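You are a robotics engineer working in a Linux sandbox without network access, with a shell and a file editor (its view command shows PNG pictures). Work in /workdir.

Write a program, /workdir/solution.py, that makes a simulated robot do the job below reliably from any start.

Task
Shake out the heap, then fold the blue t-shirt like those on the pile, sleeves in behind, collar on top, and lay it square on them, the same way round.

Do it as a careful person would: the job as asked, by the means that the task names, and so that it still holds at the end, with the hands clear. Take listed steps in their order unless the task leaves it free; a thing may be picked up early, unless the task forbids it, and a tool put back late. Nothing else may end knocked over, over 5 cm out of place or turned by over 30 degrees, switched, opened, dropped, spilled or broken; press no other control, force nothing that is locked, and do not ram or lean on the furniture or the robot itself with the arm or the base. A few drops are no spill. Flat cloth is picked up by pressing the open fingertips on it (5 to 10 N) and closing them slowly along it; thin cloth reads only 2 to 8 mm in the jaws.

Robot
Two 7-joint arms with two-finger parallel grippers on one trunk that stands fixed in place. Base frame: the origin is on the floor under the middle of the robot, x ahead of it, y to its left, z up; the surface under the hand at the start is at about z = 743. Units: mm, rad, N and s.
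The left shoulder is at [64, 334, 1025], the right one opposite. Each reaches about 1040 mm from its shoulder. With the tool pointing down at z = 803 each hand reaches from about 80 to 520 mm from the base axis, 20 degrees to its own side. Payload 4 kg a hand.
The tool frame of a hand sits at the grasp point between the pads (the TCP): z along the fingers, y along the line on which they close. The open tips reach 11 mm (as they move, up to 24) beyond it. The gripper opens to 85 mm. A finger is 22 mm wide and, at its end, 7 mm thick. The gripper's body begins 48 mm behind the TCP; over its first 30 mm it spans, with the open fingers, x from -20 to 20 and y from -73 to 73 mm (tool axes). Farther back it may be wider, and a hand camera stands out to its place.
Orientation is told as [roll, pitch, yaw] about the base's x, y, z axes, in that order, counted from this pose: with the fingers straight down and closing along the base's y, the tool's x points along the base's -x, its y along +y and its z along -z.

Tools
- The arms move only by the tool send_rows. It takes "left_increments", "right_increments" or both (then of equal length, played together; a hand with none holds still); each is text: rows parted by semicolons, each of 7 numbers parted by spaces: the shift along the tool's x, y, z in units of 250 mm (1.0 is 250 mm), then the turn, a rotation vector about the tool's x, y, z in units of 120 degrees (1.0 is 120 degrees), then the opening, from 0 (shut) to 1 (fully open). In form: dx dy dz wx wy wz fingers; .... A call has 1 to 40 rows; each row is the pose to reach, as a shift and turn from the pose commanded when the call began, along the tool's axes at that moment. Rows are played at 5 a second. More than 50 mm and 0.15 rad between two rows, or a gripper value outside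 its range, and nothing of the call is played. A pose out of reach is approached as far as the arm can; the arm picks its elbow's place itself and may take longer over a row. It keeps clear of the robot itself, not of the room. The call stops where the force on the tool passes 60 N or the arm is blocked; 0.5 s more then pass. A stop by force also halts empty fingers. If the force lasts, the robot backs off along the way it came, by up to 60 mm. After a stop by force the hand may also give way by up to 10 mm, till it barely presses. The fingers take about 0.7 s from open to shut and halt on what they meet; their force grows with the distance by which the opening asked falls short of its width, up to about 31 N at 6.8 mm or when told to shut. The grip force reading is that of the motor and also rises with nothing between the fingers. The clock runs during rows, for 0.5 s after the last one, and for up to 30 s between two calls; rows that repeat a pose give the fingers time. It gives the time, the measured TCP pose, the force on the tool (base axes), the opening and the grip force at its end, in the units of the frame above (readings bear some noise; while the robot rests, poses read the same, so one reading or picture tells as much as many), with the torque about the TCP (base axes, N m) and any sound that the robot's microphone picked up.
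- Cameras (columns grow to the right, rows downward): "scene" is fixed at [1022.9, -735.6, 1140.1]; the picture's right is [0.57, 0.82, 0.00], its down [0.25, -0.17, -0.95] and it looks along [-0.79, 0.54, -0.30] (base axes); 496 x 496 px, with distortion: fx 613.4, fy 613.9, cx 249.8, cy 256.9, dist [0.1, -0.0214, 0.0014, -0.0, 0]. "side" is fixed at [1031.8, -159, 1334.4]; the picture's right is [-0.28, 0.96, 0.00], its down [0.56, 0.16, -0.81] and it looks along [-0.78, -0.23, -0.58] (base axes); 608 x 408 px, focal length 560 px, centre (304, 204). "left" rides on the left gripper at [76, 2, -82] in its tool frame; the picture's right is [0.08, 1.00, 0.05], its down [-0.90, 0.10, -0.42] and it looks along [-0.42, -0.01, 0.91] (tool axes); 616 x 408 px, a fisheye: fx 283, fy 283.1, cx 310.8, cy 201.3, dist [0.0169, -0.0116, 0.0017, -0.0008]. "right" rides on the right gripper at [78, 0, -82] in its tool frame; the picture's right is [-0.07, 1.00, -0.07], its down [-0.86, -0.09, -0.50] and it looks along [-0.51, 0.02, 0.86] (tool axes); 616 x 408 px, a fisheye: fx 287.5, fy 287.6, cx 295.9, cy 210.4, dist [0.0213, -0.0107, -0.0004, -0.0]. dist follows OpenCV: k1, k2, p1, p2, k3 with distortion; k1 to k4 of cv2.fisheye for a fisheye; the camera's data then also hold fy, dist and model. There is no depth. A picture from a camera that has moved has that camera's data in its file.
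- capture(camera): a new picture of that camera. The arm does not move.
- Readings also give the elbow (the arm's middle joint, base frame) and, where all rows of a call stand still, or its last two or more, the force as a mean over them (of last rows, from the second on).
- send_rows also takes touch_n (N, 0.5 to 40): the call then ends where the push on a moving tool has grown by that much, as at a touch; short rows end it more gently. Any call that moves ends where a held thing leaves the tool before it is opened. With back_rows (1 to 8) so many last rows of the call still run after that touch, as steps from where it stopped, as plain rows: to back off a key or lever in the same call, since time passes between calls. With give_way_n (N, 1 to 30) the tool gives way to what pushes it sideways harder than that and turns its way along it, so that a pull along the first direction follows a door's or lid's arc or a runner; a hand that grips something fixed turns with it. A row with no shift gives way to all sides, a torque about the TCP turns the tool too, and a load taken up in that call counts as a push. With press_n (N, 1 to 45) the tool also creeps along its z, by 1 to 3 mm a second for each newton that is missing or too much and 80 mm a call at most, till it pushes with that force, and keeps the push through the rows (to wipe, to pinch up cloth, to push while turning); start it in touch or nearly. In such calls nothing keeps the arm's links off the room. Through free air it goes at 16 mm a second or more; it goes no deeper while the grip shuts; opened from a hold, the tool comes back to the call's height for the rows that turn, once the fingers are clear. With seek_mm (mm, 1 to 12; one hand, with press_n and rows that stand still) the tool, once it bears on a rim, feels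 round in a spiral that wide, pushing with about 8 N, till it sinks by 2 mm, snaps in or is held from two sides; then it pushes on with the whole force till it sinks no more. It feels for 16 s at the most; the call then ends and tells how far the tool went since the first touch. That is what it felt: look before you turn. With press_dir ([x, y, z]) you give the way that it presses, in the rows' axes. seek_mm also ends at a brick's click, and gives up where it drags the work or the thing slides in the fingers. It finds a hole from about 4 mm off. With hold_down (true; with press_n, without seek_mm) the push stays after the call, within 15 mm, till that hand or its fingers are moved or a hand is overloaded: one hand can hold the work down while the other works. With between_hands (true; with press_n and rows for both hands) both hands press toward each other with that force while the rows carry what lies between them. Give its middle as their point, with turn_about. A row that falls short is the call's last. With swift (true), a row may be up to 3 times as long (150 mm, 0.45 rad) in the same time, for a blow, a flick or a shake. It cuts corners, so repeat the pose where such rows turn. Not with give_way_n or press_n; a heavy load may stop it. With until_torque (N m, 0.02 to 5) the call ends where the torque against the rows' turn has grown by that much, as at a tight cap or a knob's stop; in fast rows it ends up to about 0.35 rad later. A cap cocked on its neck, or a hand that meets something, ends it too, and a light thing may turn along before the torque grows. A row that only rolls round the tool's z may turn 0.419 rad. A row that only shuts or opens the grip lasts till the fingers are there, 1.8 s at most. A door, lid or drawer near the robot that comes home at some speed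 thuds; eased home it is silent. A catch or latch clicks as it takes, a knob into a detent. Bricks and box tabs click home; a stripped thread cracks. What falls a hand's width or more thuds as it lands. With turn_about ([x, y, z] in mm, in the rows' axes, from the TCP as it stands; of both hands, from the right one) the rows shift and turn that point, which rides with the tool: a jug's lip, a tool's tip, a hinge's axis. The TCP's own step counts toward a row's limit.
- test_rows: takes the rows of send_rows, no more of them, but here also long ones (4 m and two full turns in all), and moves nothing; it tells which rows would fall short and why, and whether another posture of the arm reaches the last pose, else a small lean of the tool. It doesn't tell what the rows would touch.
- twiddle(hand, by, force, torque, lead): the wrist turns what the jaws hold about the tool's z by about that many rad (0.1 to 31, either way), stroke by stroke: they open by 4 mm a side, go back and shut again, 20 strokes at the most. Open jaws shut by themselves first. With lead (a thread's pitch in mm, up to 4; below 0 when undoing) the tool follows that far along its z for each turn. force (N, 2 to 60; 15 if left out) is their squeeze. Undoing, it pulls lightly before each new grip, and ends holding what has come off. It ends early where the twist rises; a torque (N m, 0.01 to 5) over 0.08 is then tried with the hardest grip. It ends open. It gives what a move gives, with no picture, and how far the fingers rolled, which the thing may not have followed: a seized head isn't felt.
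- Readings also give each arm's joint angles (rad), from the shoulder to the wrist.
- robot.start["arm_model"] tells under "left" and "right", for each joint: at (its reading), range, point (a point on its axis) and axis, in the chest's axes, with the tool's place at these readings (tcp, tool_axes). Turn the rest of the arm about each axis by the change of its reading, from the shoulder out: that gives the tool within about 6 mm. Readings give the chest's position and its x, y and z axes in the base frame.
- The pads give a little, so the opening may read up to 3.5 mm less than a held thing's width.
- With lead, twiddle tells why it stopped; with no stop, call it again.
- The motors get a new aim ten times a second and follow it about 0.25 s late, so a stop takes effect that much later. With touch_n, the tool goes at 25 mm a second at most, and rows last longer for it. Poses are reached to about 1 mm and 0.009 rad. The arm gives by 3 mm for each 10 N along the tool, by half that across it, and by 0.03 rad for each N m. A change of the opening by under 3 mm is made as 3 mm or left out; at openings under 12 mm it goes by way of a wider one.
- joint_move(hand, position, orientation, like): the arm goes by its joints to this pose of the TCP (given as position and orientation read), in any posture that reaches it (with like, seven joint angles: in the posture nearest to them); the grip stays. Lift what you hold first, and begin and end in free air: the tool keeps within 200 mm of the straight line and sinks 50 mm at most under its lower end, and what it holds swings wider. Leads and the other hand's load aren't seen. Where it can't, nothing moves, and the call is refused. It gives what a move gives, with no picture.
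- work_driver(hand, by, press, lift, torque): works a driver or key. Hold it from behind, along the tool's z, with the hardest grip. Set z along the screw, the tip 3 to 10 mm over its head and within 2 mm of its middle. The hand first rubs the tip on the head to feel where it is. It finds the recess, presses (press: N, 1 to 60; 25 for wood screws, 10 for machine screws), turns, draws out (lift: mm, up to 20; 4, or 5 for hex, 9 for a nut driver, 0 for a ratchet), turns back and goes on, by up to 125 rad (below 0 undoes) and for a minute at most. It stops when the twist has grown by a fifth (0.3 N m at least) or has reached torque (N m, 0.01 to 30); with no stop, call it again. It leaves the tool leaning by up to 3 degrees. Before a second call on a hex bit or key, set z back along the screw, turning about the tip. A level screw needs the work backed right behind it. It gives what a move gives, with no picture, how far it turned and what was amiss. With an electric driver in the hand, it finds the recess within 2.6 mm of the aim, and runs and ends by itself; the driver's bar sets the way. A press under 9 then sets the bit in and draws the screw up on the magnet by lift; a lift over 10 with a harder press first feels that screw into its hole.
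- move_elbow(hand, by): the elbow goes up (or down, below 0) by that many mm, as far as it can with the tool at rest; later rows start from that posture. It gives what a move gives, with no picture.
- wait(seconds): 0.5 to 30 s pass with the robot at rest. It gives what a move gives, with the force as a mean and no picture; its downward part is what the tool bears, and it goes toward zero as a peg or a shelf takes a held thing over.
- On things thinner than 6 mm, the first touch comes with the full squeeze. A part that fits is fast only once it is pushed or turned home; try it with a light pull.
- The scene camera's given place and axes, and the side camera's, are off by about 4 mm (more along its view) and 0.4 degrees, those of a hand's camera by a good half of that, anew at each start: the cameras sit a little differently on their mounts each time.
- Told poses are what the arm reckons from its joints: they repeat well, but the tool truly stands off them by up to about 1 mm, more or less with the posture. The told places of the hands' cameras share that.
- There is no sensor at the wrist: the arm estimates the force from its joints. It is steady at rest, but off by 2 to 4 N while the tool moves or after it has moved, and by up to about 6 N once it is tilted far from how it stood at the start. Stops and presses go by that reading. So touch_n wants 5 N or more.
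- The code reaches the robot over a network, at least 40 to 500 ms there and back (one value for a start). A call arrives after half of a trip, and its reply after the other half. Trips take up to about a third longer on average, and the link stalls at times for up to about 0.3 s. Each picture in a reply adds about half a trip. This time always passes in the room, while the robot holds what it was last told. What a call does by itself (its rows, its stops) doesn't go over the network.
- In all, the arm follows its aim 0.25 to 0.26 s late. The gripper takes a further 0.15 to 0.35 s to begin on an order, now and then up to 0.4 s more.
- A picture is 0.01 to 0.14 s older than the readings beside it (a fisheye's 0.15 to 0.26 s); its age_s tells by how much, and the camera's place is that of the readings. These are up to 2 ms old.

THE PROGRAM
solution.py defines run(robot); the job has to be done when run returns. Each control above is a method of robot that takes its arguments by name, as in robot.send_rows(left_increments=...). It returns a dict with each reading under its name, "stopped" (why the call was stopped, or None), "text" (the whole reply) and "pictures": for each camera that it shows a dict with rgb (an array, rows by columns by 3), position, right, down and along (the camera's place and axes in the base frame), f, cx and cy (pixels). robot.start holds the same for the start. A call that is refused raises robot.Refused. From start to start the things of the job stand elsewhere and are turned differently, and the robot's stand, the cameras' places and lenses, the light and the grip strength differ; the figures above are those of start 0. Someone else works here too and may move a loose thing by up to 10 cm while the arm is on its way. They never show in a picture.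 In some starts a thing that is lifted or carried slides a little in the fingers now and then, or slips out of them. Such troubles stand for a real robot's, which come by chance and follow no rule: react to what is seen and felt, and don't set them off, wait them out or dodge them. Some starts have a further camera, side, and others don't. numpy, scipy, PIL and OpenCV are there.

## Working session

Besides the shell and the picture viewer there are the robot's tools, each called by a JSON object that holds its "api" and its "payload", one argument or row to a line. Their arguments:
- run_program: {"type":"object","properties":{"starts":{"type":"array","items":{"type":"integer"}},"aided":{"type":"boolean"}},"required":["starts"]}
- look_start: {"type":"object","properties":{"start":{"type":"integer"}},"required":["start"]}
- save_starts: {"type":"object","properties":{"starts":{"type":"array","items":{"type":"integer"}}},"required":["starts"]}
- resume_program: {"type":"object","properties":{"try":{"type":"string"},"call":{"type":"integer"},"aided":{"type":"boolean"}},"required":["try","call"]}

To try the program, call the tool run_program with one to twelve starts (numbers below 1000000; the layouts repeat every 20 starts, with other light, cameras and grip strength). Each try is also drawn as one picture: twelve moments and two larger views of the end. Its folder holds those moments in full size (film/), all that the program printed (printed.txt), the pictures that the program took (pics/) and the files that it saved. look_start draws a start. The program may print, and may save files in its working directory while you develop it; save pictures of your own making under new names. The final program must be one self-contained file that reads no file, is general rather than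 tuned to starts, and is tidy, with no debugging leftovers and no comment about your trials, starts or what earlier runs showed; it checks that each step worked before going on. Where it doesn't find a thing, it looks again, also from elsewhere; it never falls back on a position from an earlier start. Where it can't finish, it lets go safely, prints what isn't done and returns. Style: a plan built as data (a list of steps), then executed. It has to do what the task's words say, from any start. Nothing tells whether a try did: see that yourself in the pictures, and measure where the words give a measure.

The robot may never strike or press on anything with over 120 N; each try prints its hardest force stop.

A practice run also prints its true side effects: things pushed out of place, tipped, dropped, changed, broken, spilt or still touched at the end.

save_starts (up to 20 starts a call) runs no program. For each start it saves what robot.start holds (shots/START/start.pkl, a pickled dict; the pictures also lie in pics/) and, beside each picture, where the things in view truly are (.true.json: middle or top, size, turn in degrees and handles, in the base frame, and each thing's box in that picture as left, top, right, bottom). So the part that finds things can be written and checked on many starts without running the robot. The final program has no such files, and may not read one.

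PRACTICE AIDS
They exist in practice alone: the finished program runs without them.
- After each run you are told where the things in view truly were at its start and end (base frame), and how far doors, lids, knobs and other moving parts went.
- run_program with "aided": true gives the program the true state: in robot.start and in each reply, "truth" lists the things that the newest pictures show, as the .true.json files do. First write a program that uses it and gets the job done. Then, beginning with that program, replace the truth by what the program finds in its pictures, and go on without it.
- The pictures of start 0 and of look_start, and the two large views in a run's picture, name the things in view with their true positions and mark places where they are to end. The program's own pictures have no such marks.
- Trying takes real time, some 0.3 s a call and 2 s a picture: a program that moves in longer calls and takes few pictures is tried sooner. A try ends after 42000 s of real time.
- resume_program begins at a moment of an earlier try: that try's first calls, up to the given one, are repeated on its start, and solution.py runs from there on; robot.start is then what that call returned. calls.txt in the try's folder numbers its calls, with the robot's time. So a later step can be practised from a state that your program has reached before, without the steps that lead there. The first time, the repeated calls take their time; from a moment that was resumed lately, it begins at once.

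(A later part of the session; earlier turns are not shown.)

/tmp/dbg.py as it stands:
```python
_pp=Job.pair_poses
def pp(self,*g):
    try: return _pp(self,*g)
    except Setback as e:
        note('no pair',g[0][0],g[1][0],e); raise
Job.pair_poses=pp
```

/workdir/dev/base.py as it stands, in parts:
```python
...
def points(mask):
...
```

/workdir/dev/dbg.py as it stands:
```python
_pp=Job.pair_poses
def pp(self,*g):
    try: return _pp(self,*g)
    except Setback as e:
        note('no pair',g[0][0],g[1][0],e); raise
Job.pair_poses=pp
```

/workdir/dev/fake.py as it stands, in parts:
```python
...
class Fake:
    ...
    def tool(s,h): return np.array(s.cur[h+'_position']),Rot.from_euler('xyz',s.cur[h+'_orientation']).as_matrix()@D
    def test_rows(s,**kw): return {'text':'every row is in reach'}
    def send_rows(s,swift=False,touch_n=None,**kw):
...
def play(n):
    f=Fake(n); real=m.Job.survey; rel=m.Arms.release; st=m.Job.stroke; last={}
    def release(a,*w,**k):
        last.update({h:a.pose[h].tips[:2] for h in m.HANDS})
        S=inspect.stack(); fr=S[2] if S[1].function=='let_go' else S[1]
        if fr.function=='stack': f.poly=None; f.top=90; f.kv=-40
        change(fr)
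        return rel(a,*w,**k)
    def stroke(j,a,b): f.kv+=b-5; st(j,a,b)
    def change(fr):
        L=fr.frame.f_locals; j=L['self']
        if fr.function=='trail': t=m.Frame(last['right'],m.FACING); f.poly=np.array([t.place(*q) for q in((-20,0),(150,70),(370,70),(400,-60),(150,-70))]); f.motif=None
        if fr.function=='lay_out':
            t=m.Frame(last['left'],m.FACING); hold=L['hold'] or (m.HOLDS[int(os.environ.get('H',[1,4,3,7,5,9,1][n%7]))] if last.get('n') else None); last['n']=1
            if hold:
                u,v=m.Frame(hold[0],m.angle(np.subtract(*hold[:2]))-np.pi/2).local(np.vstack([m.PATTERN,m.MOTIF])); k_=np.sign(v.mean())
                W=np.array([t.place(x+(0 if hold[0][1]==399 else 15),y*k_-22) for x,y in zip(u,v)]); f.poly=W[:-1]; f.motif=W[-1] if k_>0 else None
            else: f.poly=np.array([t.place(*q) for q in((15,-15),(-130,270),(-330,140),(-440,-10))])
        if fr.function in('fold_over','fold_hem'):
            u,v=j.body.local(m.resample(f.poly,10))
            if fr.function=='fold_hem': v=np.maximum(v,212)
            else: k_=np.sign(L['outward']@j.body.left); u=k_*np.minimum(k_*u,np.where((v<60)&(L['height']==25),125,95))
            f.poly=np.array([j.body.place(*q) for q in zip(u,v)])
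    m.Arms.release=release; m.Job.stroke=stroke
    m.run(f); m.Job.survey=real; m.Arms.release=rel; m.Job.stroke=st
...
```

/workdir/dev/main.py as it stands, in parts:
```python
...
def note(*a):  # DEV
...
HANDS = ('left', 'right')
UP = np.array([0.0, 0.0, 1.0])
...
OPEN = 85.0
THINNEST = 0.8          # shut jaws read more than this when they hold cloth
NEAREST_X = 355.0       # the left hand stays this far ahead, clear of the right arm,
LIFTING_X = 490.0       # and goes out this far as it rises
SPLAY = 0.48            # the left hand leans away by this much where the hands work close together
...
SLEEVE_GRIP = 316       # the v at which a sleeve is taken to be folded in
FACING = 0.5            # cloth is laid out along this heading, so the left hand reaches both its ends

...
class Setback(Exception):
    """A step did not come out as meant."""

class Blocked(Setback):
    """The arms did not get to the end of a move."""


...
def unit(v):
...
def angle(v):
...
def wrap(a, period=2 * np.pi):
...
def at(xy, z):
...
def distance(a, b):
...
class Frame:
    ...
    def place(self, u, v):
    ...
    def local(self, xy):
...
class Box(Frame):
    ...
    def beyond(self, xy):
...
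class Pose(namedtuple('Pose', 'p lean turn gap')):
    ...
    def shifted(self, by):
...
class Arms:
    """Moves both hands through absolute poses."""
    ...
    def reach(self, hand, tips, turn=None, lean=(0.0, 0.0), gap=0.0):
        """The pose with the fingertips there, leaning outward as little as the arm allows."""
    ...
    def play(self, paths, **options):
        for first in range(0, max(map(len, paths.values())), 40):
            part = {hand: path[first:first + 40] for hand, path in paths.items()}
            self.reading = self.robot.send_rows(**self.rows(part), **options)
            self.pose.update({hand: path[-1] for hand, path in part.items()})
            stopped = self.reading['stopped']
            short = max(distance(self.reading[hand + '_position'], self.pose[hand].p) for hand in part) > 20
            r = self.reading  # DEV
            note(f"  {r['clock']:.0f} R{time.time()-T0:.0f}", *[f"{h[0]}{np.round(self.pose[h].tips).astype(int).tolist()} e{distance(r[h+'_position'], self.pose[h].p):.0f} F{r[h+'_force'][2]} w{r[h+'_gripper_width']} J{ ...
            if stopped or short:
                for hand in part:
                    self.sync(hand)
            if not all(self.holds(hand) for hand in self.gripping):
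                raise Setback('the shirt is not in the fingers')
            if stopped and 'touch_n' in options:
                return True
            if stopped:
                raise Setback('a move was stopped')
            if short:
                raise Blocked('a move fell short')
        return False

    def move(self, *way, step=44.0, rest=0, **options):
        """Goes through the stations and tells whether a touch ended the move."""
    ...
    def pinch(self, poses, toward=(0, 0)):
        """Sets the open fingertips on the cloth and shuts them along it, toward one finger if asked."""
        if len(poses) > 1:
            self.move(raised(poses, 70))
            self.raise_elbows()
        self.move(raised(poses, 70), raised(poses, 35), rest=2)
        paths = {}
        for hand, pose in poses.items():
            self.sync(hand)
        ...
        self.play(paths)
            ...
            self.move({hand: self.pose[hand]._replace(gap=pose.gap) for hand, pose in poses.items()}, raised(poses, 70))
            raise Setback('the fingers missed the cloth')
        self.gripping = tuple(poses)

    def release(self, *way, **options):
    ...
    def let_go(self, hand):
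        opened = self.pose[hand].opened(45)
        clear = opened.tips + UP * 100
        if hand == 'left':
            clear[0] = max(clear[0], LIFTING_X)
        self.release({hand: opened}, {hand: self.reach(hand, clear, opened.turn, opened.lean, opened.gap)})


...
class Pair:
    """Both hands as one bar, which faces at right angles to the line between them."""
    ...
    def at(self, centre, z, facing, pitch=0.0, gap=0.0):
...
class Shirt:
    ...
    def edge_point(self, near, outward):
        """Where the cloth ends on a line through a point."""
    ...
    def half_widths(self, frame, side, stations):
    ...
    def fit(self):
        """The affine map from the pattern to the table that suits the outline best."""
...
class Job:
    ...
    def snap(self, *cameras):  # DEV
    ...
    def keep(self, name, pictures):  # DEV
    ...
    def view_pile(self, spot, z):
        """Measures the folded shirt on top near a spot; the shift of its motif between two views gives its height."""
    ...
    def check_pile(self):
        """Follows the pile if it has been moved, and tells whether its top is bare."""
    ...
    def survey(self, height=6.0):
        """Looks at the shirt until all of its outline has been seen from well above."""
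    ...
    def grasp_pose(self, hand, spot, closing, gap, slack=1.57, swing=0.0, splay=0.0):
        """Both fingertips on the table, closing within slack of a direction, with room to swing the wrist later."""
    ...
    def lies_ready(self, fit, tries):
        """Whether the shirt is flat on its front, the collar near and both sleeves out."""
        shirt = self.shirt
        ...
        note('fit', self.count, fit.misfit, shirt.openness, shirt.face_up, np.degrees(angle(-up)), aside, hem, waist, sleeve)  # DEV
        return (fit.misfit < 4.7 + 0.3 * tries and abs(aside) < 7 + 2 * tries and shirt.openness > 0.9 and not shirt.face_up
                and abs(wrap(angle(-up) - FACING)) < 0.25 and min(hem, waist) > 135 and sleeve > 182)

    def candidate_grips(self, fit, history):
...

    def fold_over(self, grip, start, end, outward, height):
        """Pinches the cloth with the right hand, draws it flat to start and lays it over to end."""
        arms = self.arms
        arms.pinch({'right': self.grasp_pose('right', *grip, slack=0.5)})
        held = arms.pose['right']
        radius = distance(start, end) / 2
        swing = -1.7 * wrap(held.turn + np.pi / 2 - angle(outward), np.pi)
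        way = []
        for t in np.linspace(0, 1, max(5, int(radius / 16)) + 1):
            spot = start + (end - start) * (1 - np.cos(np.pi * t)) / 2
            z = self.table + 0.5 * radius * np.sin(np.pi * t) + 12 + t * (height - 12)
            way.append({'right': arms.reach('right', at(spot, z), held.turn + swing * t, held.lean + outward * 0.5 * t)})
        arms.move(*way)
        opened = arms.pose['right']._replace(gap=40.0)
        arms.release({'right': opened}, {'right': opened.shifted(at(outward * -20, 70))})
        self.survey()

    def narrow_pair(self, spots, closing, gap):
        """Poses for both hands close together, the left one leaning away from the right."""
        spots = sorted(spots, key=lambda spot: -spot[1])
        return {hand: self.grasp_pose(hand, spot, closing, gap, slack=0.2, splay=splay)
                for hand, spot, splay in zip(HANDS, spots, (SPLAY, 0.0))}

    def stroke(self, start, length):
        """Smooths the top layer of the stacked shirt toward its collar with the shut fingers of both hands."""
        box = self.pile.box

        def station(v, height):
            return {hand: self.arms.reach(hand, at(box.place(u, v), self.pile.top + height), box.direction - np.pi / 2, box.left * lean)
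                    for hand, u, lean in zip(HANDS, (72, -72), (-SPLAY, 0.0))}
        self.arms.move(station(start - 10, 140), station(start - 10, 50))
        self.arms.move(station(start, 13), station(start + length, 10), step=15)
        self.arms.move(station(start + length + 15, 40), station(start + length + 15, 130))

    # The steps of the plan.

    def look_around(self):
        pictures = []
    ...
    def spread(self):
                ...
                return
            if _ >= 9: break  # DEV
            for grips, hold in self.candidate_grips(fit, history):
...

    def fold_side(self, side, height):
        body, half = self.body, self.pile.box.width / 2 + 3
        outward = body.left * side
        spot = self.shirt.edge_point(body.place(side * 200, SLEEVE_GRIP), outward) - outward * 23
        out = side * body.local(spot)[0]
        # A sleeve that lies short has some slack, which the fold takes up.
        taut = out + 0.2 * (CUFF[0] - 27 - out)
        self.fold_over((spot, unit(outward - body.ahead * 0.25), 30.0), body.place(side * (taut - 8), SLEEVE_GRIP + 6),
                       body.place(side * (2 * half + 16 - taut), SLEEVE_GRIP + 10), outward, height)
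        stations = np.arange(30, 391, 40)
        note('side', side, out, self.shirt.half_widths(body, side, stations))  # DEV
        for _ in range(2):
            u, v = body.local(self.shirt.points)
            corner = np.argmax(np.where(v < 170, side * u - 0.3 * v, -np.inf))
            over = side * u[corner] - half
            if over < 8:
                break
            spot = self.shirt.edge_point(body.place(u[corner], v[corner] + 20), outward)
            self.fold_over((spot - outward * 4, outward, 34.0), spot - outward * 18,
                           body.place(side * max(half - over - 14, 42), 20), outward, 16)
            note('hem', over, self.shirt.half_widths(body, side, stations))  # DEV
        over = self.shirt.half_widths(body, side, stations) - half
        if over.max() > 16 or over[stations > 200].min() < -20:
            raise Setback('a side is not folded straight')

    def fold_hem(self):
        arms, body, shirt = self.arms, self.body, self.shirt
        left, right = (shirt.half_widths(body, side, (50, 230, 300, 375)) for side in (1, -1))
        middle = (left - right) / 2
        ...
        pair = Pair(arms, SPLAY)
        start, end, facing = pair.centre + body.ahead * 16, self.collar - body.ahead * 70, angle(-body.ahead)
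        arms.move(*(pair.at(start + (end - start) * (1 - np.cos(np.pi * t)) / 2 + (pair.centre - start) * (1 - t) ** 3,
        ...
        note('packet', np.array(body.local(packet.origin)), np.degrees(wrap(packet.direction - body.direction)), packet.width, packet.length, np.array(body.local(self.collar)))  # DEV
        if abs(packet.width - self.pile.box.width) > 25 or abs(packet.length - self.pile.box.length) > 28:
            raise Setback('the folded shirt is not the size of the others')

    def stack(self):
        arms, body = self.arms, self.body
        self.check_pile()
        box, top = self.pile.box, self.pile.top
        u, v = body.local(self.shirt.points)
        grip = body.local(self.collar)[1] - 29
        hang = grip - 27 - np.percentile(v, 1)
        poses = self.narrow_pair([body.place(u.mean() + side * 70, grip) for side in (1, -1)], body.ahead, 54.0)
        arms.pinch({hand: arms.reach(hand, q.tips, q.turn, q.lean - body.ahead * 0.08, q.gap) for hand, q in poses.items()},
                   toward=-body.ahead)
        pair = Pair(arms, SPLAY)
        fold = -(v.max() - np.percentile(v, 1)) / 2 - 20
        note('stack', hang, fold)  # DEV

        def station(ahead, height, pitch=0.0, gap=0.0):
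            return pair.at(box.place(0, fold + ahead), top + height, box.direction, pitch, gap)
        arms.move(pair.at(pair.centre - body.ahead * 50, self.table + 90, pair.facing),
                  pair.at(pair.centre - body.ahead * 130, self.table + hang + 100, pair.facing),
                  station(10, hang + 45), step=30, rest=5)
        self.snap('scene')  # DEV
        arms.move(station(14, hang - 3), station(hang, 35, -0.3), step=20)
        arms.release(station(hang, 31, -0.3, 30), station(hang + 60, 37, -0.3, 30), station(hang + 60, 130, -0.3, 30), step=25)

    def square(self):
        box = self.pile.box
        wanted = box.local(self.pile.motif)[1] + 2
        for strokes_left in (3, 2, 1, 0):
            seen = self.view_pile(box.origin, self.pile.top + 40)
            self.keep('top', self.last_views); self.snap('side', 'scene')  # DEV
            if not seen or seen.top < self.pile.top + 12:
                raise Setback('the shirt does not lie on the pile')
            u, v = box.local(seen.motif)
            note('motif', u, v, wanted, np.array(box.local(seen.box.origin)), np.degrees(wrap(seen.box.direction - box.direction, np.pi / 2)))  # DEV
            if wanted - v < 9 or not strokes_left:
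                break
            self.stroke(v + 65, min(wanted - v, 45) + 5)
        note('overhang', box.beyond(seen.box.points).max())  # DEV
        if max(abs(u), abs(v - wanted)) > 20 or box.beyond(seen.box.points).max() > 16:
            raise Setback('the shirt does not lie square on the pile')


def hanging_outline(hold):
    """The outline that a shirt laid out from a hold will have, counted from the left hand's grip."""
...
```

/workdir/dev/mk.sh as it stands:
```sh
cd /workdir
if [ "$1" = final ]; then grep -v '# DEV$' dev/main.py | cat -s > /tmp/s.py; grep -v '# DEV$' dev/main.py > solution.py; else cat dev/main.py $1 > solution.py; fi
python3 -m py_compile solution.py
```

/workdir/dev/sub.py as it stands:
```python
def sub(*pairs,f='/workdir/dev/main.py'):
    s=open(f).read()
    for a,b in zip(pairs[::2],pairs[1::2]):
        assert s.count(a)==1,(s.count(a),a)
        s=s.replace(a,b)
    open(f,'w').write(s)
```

View /workdir/dev/o.png

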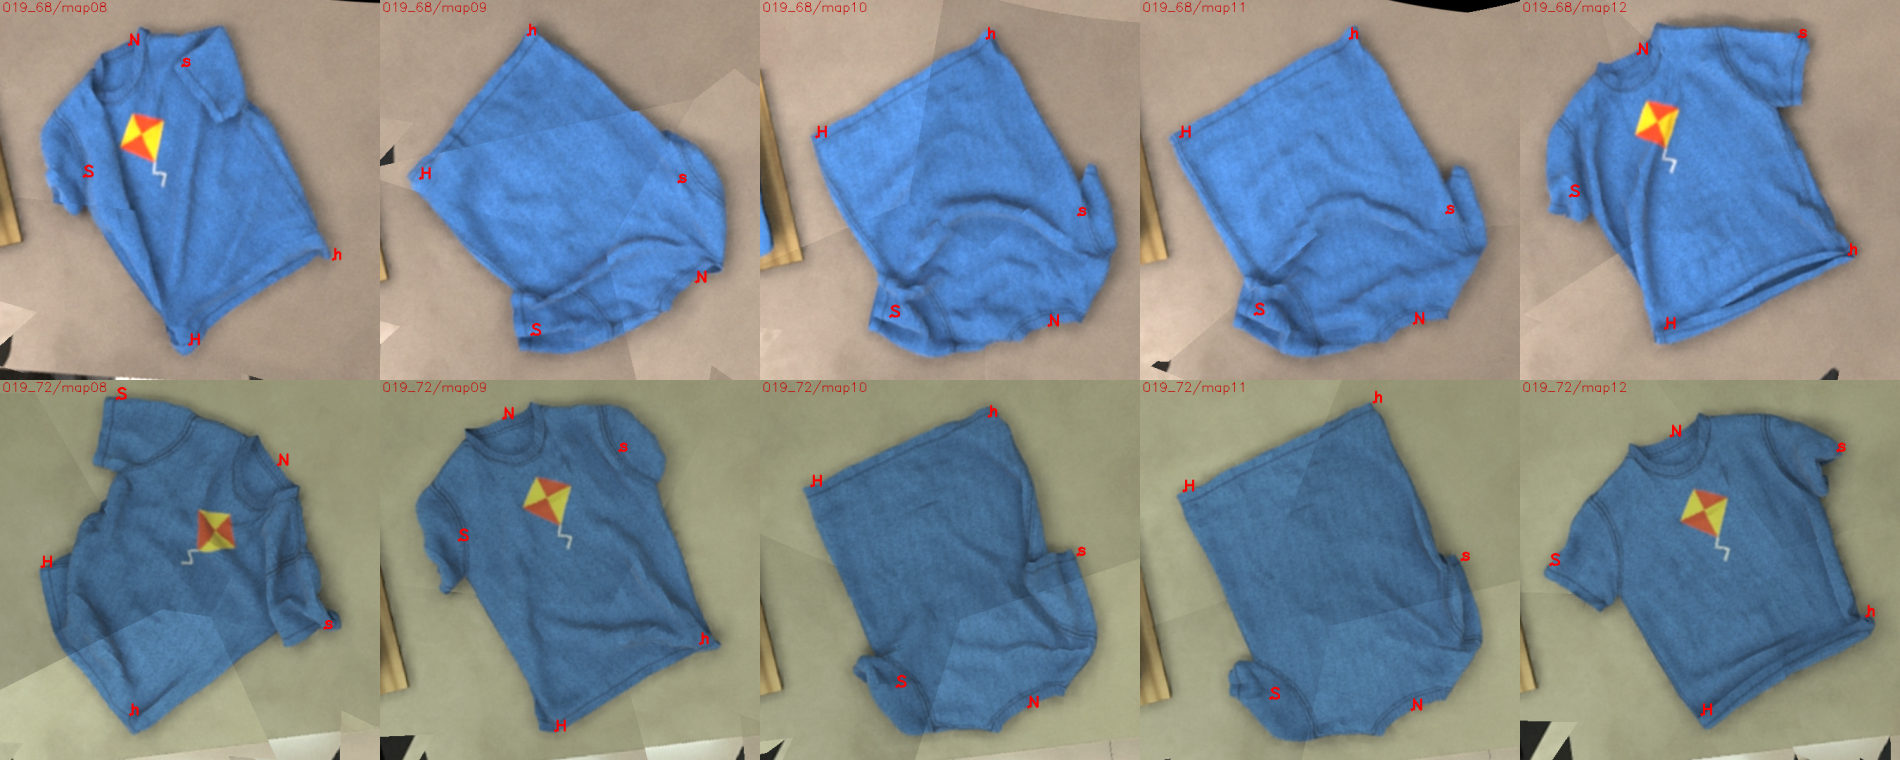

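```bash
cd /workdir/dev && python3 - <<'EOF'
from sub import sub
import re
sub('THINNEST = 0.8 ','THINNEST = 0.3 ')
sub('''class Blocked(Setback):
''','''class Slip(Setback):
    """The fingers hold no cloth."""


class Blocked(Setback):
''')
sub("raise Setback('the shirt is not in the fingers')","raise Slip('the shirt is not in the fingers')",
    "raise Setback('the fingers missed the cloth')","raise Slip('the fingers missed the cloth')")
sub('''        clear = opened.tips + UP * 100
        if hand == 'left':
            clear[0] = max(clear[0], LIFTING_X)
''','''        clear = opened.tips + UP * 100
        if hand == 'left':
            clear[:2] = max(clear[0], LIFTING_X), clear[1] + 60
''')
sub('''        return (fit.misfit < 4.7 + 0.3 * tries and abs(aside) < 7 + 2 * tries and shirt.openness > 0.9 and not shirt.face_up
                and abs(wrap(angle(-up) - FACING)) < 0.25 and min(hem, waist) > 135 and sleeve > 182)
''','''        slack = np.clip(tries - 1, 0, 2)
        return (fit.misfit < 5.1 + 0.9 * slack and abs(aside) < 10 + 4 * slack and sleeve > (150 if slack else 175)
                and min(hem, waist) > 135 and shirt.openness > 0.89 and not shirt.face_up and abs(wrap(angle(-up) - FACING)) < 0.25)
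''')
sub('''"""Whether the shirt is flat on its front, the collar near and both sleeves out."""''','''"""Whether the shirt is flat on its front with the collar near; after a few tries, drooping sleeves will do."""''')
s=open('main.py').read()
a=s.index("    def fold_over("); b=s.index("    def narrow_pair(")
s=s[:a]+'''    def fold_over(self, grip, start, end, outward, height):
        """Pinches the cloth with the right hand and lays it over in an arc from start to end."""
        arms = self.arms
        arms.pinch({'right': self.grasp_pose('right', *grip, slack=0.5)})
        held = arms.pose['right']
        radius = distance(start, end) / 2
        swing = -1.7 * wrap(held.turn + np.pi / 2 - angle(outward), np.pi)
        way = []
        for t in np.linspace(0, 1, max(5, int(radius / 16)) + 1):
            spot = start + (end - start) * (1 - np.cos(np.pi * t)) / 2
            z = self.table + 0.5 * radius * np.sin(np.pi * t) + 12 + t * (height - 12)
            way.append({'right': arms.reach('right', at(spot, z), held.turn + swing * t, held.lean + outward * 0.5 * t)})
        arms.move(*way)
        opened = arms.pose['right']._replace(gap=40.0)
        arms.release({'right': opened}, {'right': opened.shifted(at(outward * -20, 70))})

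    def fold_sleeve(self, side, v, line, height):
        """Lays what lies beyond the fold line at v onto the back."""
        body = self.body
        outward = body.left * side
        edge = self.shirt.edge_point(body.place(side * self.shirt.half_widths(body, side, [v])[0], v), outward)
        spot, over = edge - outward * 23, side * body.local(edge)[0] - line
        note('sleeve', v, over)  # DEV
        self.fold_over((spot, unit(outward - body.ahead * 0.25), 30.0), spot + body.ahead * 5,
                       spot + body.ahead * 8 - outward * max(2 * over - 60, over + 12), outward, height)

    def fold_corner(self, side, corner, line):
        """Lays a corner of the hem onto the back."""
        body = self.body
        outward = body.left * side
        spot, over = self.shirt.edge_point(corner + body.ahead * 20, outward), side * body.local(corner)[0] - line
        hem = body.local(self.shirt.edge_point(body.place(0, 10), -body.ahead))[1]
        note('corner', over, hem)  # DEV
        self.fold_over((spot - outward * 5, outward, 34.0), spot - outward * 18,
                       body.place(side * max(line - over - 14, 31), hem + 27), outward, 16)

'''+s[b:]
a=s.index("    def stroke("); b=s.index("    # The steps of the plan.")
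s=s[:a]+'''    def nudge(self, centre, by):
        """Slides the stacked shirt along the pile under the shut fingers of both hands."""
        box = self.pile.box

        def station(shift, height):
            return {hand: self.arms.reach(hand, at(centre + shift + box.left * u, self.pile.top + height),
                                          box.direction - np.pi / 2, box.left * lean)
                    for hand, u, lean in zip(HANDS, (62, -66), (-SPLAY, 0.0))}
        self.arms.move(station(0, 140), station(0, 60))
        self.arms.move(station(0, 16), station(by, 16), station(by, 60), step=12)
        self.arms.move(station(by, 140))

'''+s[b:]
a=s.index("    def fold_side("); b=s.index("    def fold_hem(")
s=s[:a]+'''    def fold_side(self, side, height):
        body, line = self.body, self.pile.box.width / 2 - 1
        stations = np.arange(196, 400, 20)
        for moves_left in range(5, -1, -1):
            u, v = body.local(self.shirt.points)
            corner = np.argmax(np.where(v < 185, side * u - 0.3 * v, -np.inf))
            over = self.shirt.half_widths(body, side, stations) - line
            note('side', side, self.shirt.half_widths(body, side, np.arange(30, 391, 40)))  # DEV
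            if over.min() < -20:
                break
            if over.max() < 13 and side * u[corner] - line < 9:
                return
            if not moves_left:
                break
            try:
                if over[stations == SLEEVE_GRIP] > 50:
                    self.fold_sleeve(side, SLEEVE_GRIP, line, height)
                elif side * u[corner] - line >= 9:
                    self.fold_corner(side, self.shirt.points[corner], line)
                else:
                    self.fold_sleeve(side, min(stations[over.argmax()], 370), line, height + 5)
            except Slip:
                note('SLIP')  # DEV
                self.arms.let_go('right')
            self.survey()
        raise Setback('a side is not folded straight')

'''+s[b:]
a=s.index("    def stack("); b=s.index("def hanging_outline(")
s=s[:a]+'''    def stack(self):
        arms, body = self.arms, self.body
        self.check_pile()
        box, top = self.pile.box, self.pile.top
        u, v = body.local(self.shirt.points)
        grip = body.local(self.collar)[1] - COLLAR_GRIP
        hang = grip - np.percentile(v, 1)
        poses = self.narrow_pair([body.place(u.mean() + side * 68, grip + COLLAR_GRIP / 2) for side in (1, -1)], body.ahead, COLLAR_GRIP)
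        arms.pinch({hand: arms.reach(hand, q.tips, q.turn, q.lean - body.ahead * 0.06, q.gap) for hand, q in poses.items()},
                   toward=-body.ahead)
        pair = Pair(arms, SPLAY)
        end = (hang - COLLAR_GRIP) / 2 - 16
        note('stack', hang, end)  # DEV

        def station(v, height, pitch=0.0, gap=0.0):
            return pair.at(box.place(-5, v), top + height, box.direction, pitch, gap)
        arms.move(pair.at(pair.centre - body.ahead * 50, self.table + 90, pair.facing),
                  pair.at(pair.centre - body.ahead * 130, self.table + hang + 110, pair.facing),
                  station(end - hang + 2, hang + 55), step=30, rest=5)
        self.snap('right')  # DEV
        arms.move(station(end - hang + 7, hang + 5), station(end, 35, -0.6), step=20)
        # Sweeping on with the fingers ajar unrolls the collar.
        arms.release(station(end, 31, -0.6, 24), rest=2)
        arms.move(station(end + 85, 24, -0.6, 24), station(end + 90, 130, -0.3, 24), step=25)

    def square(self):
        box = self.pile.box
        wanted = self.pile.motif + box.ahead * 8
        for nudges_left in (2, 1, 0):
            seen = self.view_pile(box.origin, self.pile.top + 40)
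            self.keep('top', self.last_views); self.snap('side', 'scene')  # DEV
            if not seen or seen.top < self.pile.top + 12:
                raise Setback('the shirt does not lie on the pile')
            off = (seen.motif - wanted + 2 * (seen.box.origin - box.origin)) / 2.5
            note('motif', np.array(box.local(seen.motif)), np.array(box.local(seen.box.origin)), np.array(box.local(box.origin + off)), np.degrees(wrap(seen.box.direction - box.direction, np.pi / 2)), box.beyond(seen.box.points).max())  # DEV
            if np.linalg.norm(off) < 9 or not nudges_left:
                break
            self.nudge(box.origin + off, -off)
        if np.linalg.norm(off) > 15 or box.beyond(seen.box.points).max() > 18:
            raise Setback('the shirt does not lie square on the pile')


'''+s[b:]
open('main.py','w').write(s)
sub("self.collar - body.ahead * 70","self.collar - body.ahead * (COLLAR_GRIP + 18)")
sub("FACING = 0.5  ","COLLAR_GRIP = 80.0      # the folded shirt is carried this far from the collar, where the hem is held too\nFACING = 0.5  ")
sub("abs(packet.width - self.pile.box.width) > 25 or abs(packet.length - self.pile.box.length) > 28","abs(packet.width - self.pile.box.width - 8) > 22 or abs(packet.length - self.pile.box.length - 26) > 22")
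sub("if _ >= 9: break  # DEV","if _ >= 10: break  # DEV")
sub("rel=m.Arms.release; st=m.Job.stroke;","rel=m.Arms.release; st=m.Job.nudge;","def stroke(j,a,b): f.kv+=b-5; st(j,a,b)","def stroke(j,a,b): f.kv+=22; st(j,a,b)","m.Job.stroke=stroke","m.Job.nudge=stroke","m.Job.stroke=st","m.Job.nudge=st",
"    def test_rows(","    def move_elbow(s,**kw): return s.cur\n    def test_rows(","125,95))","125,90))","np.maximum(v,212)","np.maximum(v,192)",f='fake.py')
EOF
cd ..; sh dev/mk.sh dev/dbg.py; python3 dev/fake.py 0 7 8 16 13 14; grep -v '^  [0-9]' /tmp/fk/0/log.txt | tail -25 | cut -c1-150
```

```text
0 The shirt lies folded on the pile.
7 The shirt lies folded on the pile.
8 The shirt lies folded on the pile.
16 The shirt lies folded on the pile.
13 The shirt lies folded on the pile.
14 The shirt lies folded on the pile.
width 251.00 510
pile [524.9 -47.9] -21.96 176.79 210.89 791.82 [ 0.1 -4.9]
fit 6 0.78 1.01 False 28.56 0.75 150.90 153.91 245.84
STEP fold in the first sleeve
side -1 [152.5 152.8 153.3 153.6 154.  196.4 220.2 243.9 228.4 159.1]
sleeve 316 157.33
side -1 [91.2 91.4 91.5 91.5 90.6 90.8 91.8 90.7 91.1 91.1]
STEP fold in the second sleeve
side 1 [150.7 151.4 152.4 152.8 152.9 198.3 222.  245.6 221.7 159.5]
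sleeve 316 158.75
side 1 [125.7 125.9  90.9  90.5  90.5  90.9  90.3  91.1  90.7  90.5]
corner 36.98 -1.66
side 1 [90.6 90.4 90.5 90.7 90.7 90.6 90.6 90.6 90.8 90.5]
STEP fold the hem up to the collar
  elbows 0.17 0.62 None
packet [ -0.1 311.1] -0.15 178.68 235.75 [ -0.2 426.1]
STEP turn the shirt over onto the pile
pile [524.9 -47.9] -21.96 176.79 210.90 791.85 [ 0.  -4.8]
  elbows 0.17 0.62 None
stack 150.12 19.06
STEP smooth it and see that it lies square
pile [525.1 -47.9] -21.99 176.84 210.85 833.09 [ -0.2 -40. ]
motif [ -0.1 -39.9] [0.1 0.2] [  0.  -17.1] -0.03 0.17
pile [525. -48.] -22.14 177.25 211.45 832.56 [  0.1 -17.9]
motif [  0.1 -17.8] [-0.   0.1] [-0.  -8.3] -0.17 0.38
```

{"api": "run_program", "payload": {
  "starts": [81,85,89,91,96,97,98,99,88,92,94,84],
  "aided": true
}}

```text
start 81: the program ran to its end; ended at 689 s after 366 calls; force stops 0; side effects: none; picture: runs/023_start81/film.png
truly, at the start (base frame, mm): blue t-shirt middle [537.0, -413.0, 763.0], its own corners (two of the hem, then the upper outer ends) [[504.0, -471.0, 737.0], [596.0, -463.0, 737.0], [629.0, -439.0, 736.0], [446.0, -437.0, 736.0]], the middle of its top edge [580.0, -321.0, 737.0], 20% lying open; folded blue t-shirt middle [578.0, -69.0, 774.0], turned -60.0 degrees; folded blue t-shirt middle [583.0, -68.0, 753.0], turned -62.0 degrees; pile board middle [580.0, -65.0, 739.0], turned -61.0 degrees
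truly, at the end (base frame, mm): blue t-shirt middle [555.0, -77.0, 801.0], its own corners (two of the hem, then the upper outer ends) [[612.0, -11.0, 796.0], [640.0, -87.0, 793.0], [549.0, -44.0, 789.0], [593.0, -114.0, 805.0]], the middle of its top edge [647.0, -17.0, 787.0], 27% lying open; folded blue t-shirt middle [578.0, -69.0, 774.0], turned -60.0 degrees; folded blue t-shirt middle [583.0, -68.0, 753.0], turned -62.0 degrees; pile board middle [580.0, -65.0, 739.0], turned -61.0 degrees
Could not spread the shirt on its front: the shirt is not in the fingers.
Could not fold in the second sleeve: a side is not folded straight.
The shirt lies folded on the pile.

start 85: the program ran to its end; ended at 786 s after 366 calls; force stops 0; side effects: none; picture: runs/023_start85/film.png
truly, at the start (base frame, mm): blue t-shirt middle [576.0, -355.0, 760.0], its own corners (two of the hem, then the upper outer ends) [[580.0, -289.0, 734.0], [501.0, -336.0, 734.0], [481.0, -371.0, 733.0], [647.0, -295.0, 733.0]], the middle of its top edge [576.0, -457.0, 734.0], 20% lying open; folded blue t-shirt middle [536.0, -59.0, 771.0], turned -62.0 degrees; folded blue t-shirt middle [542.0, -57.0, 750.0], turned -64.0 degrees; pile board middle [538.0, -54.0, 736.0], turned -63.0 degrees
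truly, at the end (base frame, mm): blue t-shirt middle [497.0, -119.0, 782.0], its own corners (two of the hem, then the upper outer ends) [[535.0, -214.0, 748.0], [497.0, -260.0, 746.0], [507.0, -99.0, 783.0], [481.0, -1.0, 783.0]], the middle of its top edge [606.0, -31.0, 783.0], 34% lying open
Could not spread the shirt on its front: the shirt is not in the fingers.
Could not spread the shirt on its front: the fingers missed the cloth.
Could not smooth it and see that it lies square: the shirt does not lie on the pile.
Not done: smooth it and see that it lies square.

start 89: the program ran to its end; ended at 489 s after 246 calls; force stops 0; side effects: none; picture: runs/023_start89/film.png
truly, at the start (base frame, mm): blue t-shirt middle [550.0, -344.0, 771.0], its own corners (two of the hem, then the upper outer ends) [[501.0, -300.0, 745.0], [489.0, -391.0, 745.0], [504.0, -429.0, 744.0], [546.0, -251.0, 744.0]], the middle of its top edge [630.0, -407.0, 745.0], 20% lying open; folded blue t-shirt middle [576.0, -37.0, 782.0], turned -85.0 degrees; folded blue t-shirt middle [585.0, -33.0, 761.0], turned -87.0 degrees; pile board middle [579.0, -34.0, 747.0], turned -86.0 degrees
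truly, at the end (base frame, mm): blue t-shirt middle [561.0, -45.0, 809.0], its own corners (two of the hem, then the upper outer ends) [[644.0, -1.0, 803.0], [639.0, -78.0, 801.0], [571.0, -22.0, 806.0], [564.0, -66.0, 816.0]], the middle of its top edge [668.0, -20.0, 796.0], 25% lying open; folded blue t-shirt middle [576.0, -37.0, 782.0], turned -85.0 degrees; folded blue t-shirt middle [585.0, -33.0, 761.0], turned -87.0 degrees; pile board middle [579.0, -34.0, 747.0], turned -86.0 degrees
Could not fold in the second sleeve: a side is not folded straight.
The shirt lies folded on the pile.

start 91: the program ran to its end; ended at 567 s after 250 calls; force stops 0; side effects: none; picture: runs/023_start91/film.png
truly, at the start (base frame, mm): blue t-shirt middle [538.0, -435.0, 767.0], its own corners (two of the hem, then the upper outer ends) [[473.0, -428.0, 741.0], [516.0, -509.0, 741.0], [550.0, -530.0, 740.0], [481.0, -361.0, 740.0]], the middle of its top edge [640.0, -439.0, 741.0], 20% lying open; folded blue t-shirt middle [568.0, -150.0, 778.0], turned -97.0 degrees; folded blue t-shirt middle [576.0, -153.0, 757.0], turned -99.0 degrees; pile board middle [573.0, -148.0, 743.0], turned -98.0 degrees
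truly, at the end (base frame, mm): blue t-shirt middle [557.0, -614.0, 754.0], its own corners (two of the hem, then the upper outer ends) [[535.0, -610.0, 783.0], [647.0, -821.0, 762.0], [476.0, -606.0, 745.0], [506.0, -408.0, 753.0]], the middle of its top edge [446.0, -501.0, 763.0], 31% lying open
Could not spread the shirt on its front: the shirt is not in the fingers.
Could not spread the shirt on its front: the shirt is not in the fingers.
Could not spread the shirt on its front: the shirt is not in the fingers.
Not done: spread the shirt on its front; fold in the first sleeve; fold in the second sleeve; fold the hem up to the collar; turn the shirt over onto the pile; smooth it and see that it lies square.

start 96: the program ran to its end; ended at 661 s after 314 calls; force stops 0; side effects: none; picture: runs/023_start96/film.png
truly, at the start (base frame, mm): blue t-shirt middle [602.0, -362.0, 768.0], its own corners (two of the hem, then the upper outer ends) [[598.0, -427.0, 742.0], [677.0, -379.0, 742.0], [696.0, -344.0, 741.0], [532.0, -423.0, 741.0]], the middle of its top edge [600.0, -260.0, 742.0], 20% lying open; folded blue t-shirt middle [549.0, -31.0, 780.0], turned -116.0 degrees; folded blue t-shirt middle [554.0, -28.0, 758.0], turned -117.0 degrees; pile board middle [554.0, -30.0, 744.0], turned -116.0 degrees
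truly, at the end (base frame, mm): blue t-shirt middle [538.0, -24.0, 805.0], its own corners (two of the hem, then the upper outer ends) [[654.0, -14.0, 797.0], [614.0, -104.0, 812.0], [555.0, -3.0, 795.0], [521.0, 1.0, 811.0]], the middle of its top edge [613.0, -71.0, 801.0], 26% lying open; folded blue t-shirt middle [549.0, -31.0, 780.0], turned -116.0 degrees; folded blue t-shirt middle [555.0, -28.0, 758.0], turned -117.0 degrees; pile board middle [554.0, -30.0, 744.0], turned -116.0 degrees
Could not spread the shirt on its front: the shirt is not in the fingers.
The shirt lies folded on the pile.

start 97: the program ran to its end; ended at 516 s after 279 calls; force stops 0; side effects: none; picture: runs/023_start97/film.png
truly, at the start (base frame, mm): blue t-shirt middle [591.0, -354.0, 761.0], its own corners (two of the hem, then the upper outer ends) [[526.0, -363.0, 735.0], [588.0, -431.0, 735.0], [627.0, -444.0, 735.0], [518.0, -297.0, 735.0]], the middle of its top edge [691.0, -333.0, 735.0], 20% lying open; folded blue t-shirt middle [509.0, -52.0, 773.0], turned -94.0 degrees; folded blue t-shirt middle [517.0, -56.0, 751.0], turned -96.0 degrees; pile board middle [513.0, -50.0, 737.0], turned -95.0 degrees
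truly, at the end (base frame, mm): blue t-shirt middle [491.0, -49.0, 797.0], its own corners (two of the hem, then the upper outer ends) [[591.0, -46.0, 797.0], [566.0, -103.0, 793.0], [496.0, -18.0, 788.0], [481.0, -96.0, 806.0]], the middle of its top edge [593.0, -56.0, 799.0], 25% lying open; folded blue t-shirt middle [509.0, -52.0, 773.0], turned -94.0 degrees
Could not fold in the second sleeve: a side is not folded straight.
Could not smooth it and see that it lies square: the shirt does not lie square on the pile.
Not done: smooth it and see that it lies square.

start 98: the program ran to its end; ended at 476 s after 240 calls; force stops 0; side effects: none; picture: runs/023_start98/film.png
truly, at the start (base frame, mm): blue t-shirt middle [573.0, -352.0, 768.0], its own corners (two of the hem, then the upper outer ends) [[617.0, -303.0, 742.0], [526.0, -290.0, 742.0], [489.0, -305.0, 741.0], [666.0, -349.0, 741.0]], the middle of its top edge [510.0, -431.0, 742.0], 20% lying open; folded blue t-shirt middle [488.0, -42.0, 779.0], turned -72.0 degrees; folded blue t-shirt middle [495.0, -33.0, 758.0], turned -73.0 degrees; pile board middle [491.0, -38.0, 744.0], turned -72.0 degrees
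truly, at the end (base frame, mm): blue t-shirt middle [499.0, -36.0, 802.0], its own corners (two of the hem, then the upper outer ends) [[558.0, 43.0, 801.0], [597.0, -36.0, 786.0], [502.0, -3.0, 794.0], [545.0, -55.0, 808.0]], the middle of its top edge [589.0, 7.0, 783.0], 27% lying open; folded blue t-shirt middle [460.0, -39.0, 779.0], turned -72.0 degrees; folded blue t-shirt middle [468.0, -30.0, 758.0], turned -73.0 degrees
Could not fold in the second sleeve: a side is not folded straight.
Could not smooth it and see that it lies square: the shirt does not lie square on the pile.
Not done: smooth it and see that it lies square.

start 99: the program ran to its end; ended at 504 s after 271 calls; force stops 0; side effects: none; picture: runs/023_start99/film.png
truly, at the start (base frame, mm): blue t-shirt middle [578.0, -383.0, 771.0], its own corners (two of the hem, then the upper outer ends) [[575.0, -320.0, 746.0], [540.0, -353.0, 752.0], [486.0, -370.0, 746.0], [668.0, -360.0, 746.0]], the middle of its top edge [543.0, -484.0, 747.0], 21% lying open; folded blue t-shirt middle [570.0, -21.0, 784.0], turned -88.0 degrees; folded blue t-shirt middle [578.0, -18.0, 763.0], turned -89.0 degrees; pile board middle [573.0, -18.0, 749.0], turned -88.0 degrees
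truly, at the end (base frame, mm): blue t-shirt middle [553.0, -517.0, 752.0], its own corners (two of the hem, then the upper outer ends) [[649.0, -297.0, 746.0], [781.0, -523.0, 746.0], [582.0, -668.0, 746.0], [374.0, -400.0, 754.0]], the middle of its top edge [511.0, -595.0, 753.0], 71% lying open; folded blue t-shirt middle [570.0, -21.0, 784.0], turned -88.0 degrees; folded blue t-shirt middle [578.0, -18.0, 763.0], turned -89.0 degrees; pile board middle [573.0, -18.0, 749.0], turned -88.0 degrees
Could not spread the shirt on its front: the shirt does not come to lie flat.
Not done: spread the shirt on its front; fold in the first sleeve; fold in the second sleeve; fold the hem up to the collar; turn the shirt over onto the pile; smooth it and see that it lies square.

start 88: the program ran to its end; ended at 572 s after 298 calls; force stops 0; side effects: none; picture: runs/023_start88/film.png
truly, at the start (base frame, mm): blue t-shirt middle [525.0, -437.0, 768.0], its own corners (two of the hem, then the upper outer ends) [[518.0, -502.0, 742.0], [599.0, -459.0, 742.0], [620.0, -425.0, 742.0], [451.0, -494.0, 742.0]], the middle of its top edge [529.0, -335.0, 742.0], 20% lying open; folded blue t-shirt middle [573.0, -104.0, 780.0], turned -76.0 degrees; folded blue t-shirt middle [581.0, -97.0, 759.0], turned -78.0 degrees; pile board middle [576.0, -100.0, 745.0], turned -77.0 degrees
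truly, at the end (base frame, mm): blue t-shirt middle [557.0, -107.0, 806.0], its own corners (two of the hem, then the upper outer ends) [[615.0, -42.0, 801.0], [615.0, -101.0, 799.0], [550.0, -97.0, 801.0], [602.0, -52.0, 804.0]], the middle of its top edge [622.0, -126.0, 831.0], 24% lying open; folded blue t-shirt middle [573.0, -104.0, 780.0], turned -76.0 degrees; folded blue t-shirt middle [581.0, -97.0, 759.0], turned -78.0 degrees; pile board middle [576.0, -100.0, 745.0], turned -77.0 degrees
Could not fold in the second sleeve: a side is not folded straight.
The shirt lies folded on the pile.

start 92: the program ran to its end; ended at 574 s after 305 calls; force stops 0; side effects: none; picture: runs/023_start92/film.png
truly, at the start (base frame, mm): blue t-shirt middle [606.0, -329.0, 759.0], its own corners (two of the hem, then the upper outer ends) [[625.0, -391.0, 733.0], [683.0, -320.0, 733.0], [689.0, -280.0, 732.0], [561.0, -410.0, 732.0]], the middle of its top edge [570.0, -234.0, 733.0], 20% lying open; folded blue t-shirt middle [557.0, 19.0, 771.0], turned -76.0 degrees; folded blue t-shirt middle [565.0, 28.0, 749.0], turned -77.0 degrees; pile board middle [560.0, 22.0, 735.0], turned -76.0 degrees
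truly, at the end (base frame, mm): blue t-shirt middle [519.0, 21.0, 801.0], its own corners (two of the hem, then the upper outer ends) [[626.0, 89.0, 795.0], [520.0, -25.0, 802.0], [518.0, 44.0, 805.0], [533.0, -19.0, 811.0]], the middle of its top edge [621.0, 40.0, 783.0], 23% lying open; folded blue t-shirt middle [557.0, 19.0, 771.0], turned -76.0 degrees; folded blue t-shirt middle [565.0, 28.0, 749.0], turned -77.0 degrees; pile board middle [560.0, 22.0, 735.0], turned -76.0 degrees
Could not fold in the second sleeve: a side is not folded straight.
Could not smooth it and see that it lies square: the shirt does not lie square on the pile.
Not done: smooth it and see that it lies square.

start 94: the program ran to its end; ended at 379 s after 188 calls; force stops 0; side effects: none; picture: runs/023_start94/film.png
truly, at the start (base frame, mm): blue t-shirt middle [586.0, -378.0, 772.0], its own corners (two of the hem, then the upper outer ends) [[643.0, -345.0, 746.0], [560.0, -305.0, 746.0], [519.0, -308.0, 745.0], [676.0, -403.0, 745.0]], the middle of its top edge [502.0, -435.0, 746.0], 20% lying open; folded blue t-shirt middle [602.0, -93.0, 784.0], turned -58.0 degrees; folded blue t-shirt middle [607.0, -91.0, 762.0], turned -59.0 degrees; pile board middle [604.0, -88.0, 748.0], turned -58.0 degrees
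truly, at the end (base frame, mm): blue t-shirt middle [551.0, -478.0, 752.0], its own corners (two of the hem, then the upper outer ends) [[611.0, -221.0, 754.0], [809.0, -465.0, 754.0], [576.0, -725.0, 756.0], [456.0, -446.0, 764.0]], the middle of its top edge [383.0, -563.0, 747.0], 78% lying open
Could not fold in the first sleeve: the cloth cannot be reached.
Not done: fold in the first sleeve; fold in the second sleeve; fold the hem up to the collar; turn the shirt over onto the pile; smooth it and see that it lies square.

start 84: the program ran to its end; ended at 685 s after 321 calls; force stops 0; side effects: none; picture: runs/023_start84/film.png
truly, at the start (base frame, mm): blue t-shirt middle [545.0, -377.0, 758.0], its own corners (two of the hem, then the upper outer ends) [[564.0, -315.0, 732.0], [476.0, -342.0, 732.0], [449.0, -372.0, 732.0], [628.0, -335.0, 732.0]], the middle of its top edge [522.0, -477.0, 732.0], 20% lying open; folded blue t-shirt middle [541.0, -91.0, 770.0], turned -94.0 degrees; folded blue t-shirt middle [549.0, -93.0, 749.0], turned -95.0 degrees; pile board middle [545.0, -89.0, 735.0], turned -95.0 degrees
truly, at the end (base frame, mm): blue t-shirt middle [515.0, -88.0, 797.0], its own corners (two of the hem, then the upper outer ends) [[604.0, -41.0, 784.0], [601.0, -123.0, 791.0], [517.0, -151.0, 800.0], [544.0, -105.0, 802.0]], the middle of its top edge [604.0, -84.0, 782.0], 24% lying open; folded blue t-shirt middle [541.0, -91.0, 770.0], turned -94.0 degrees; folded blue t-shirt middle [549.0, -93.0, 749.0], turned -95.0 degrees; pile board middle [545.0, -89.0, 735.0], turned -95.0 degrees
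Could not spread the shirt on its front: the shirt is not in the fingers.
The shirt lies folded on the pile.
```

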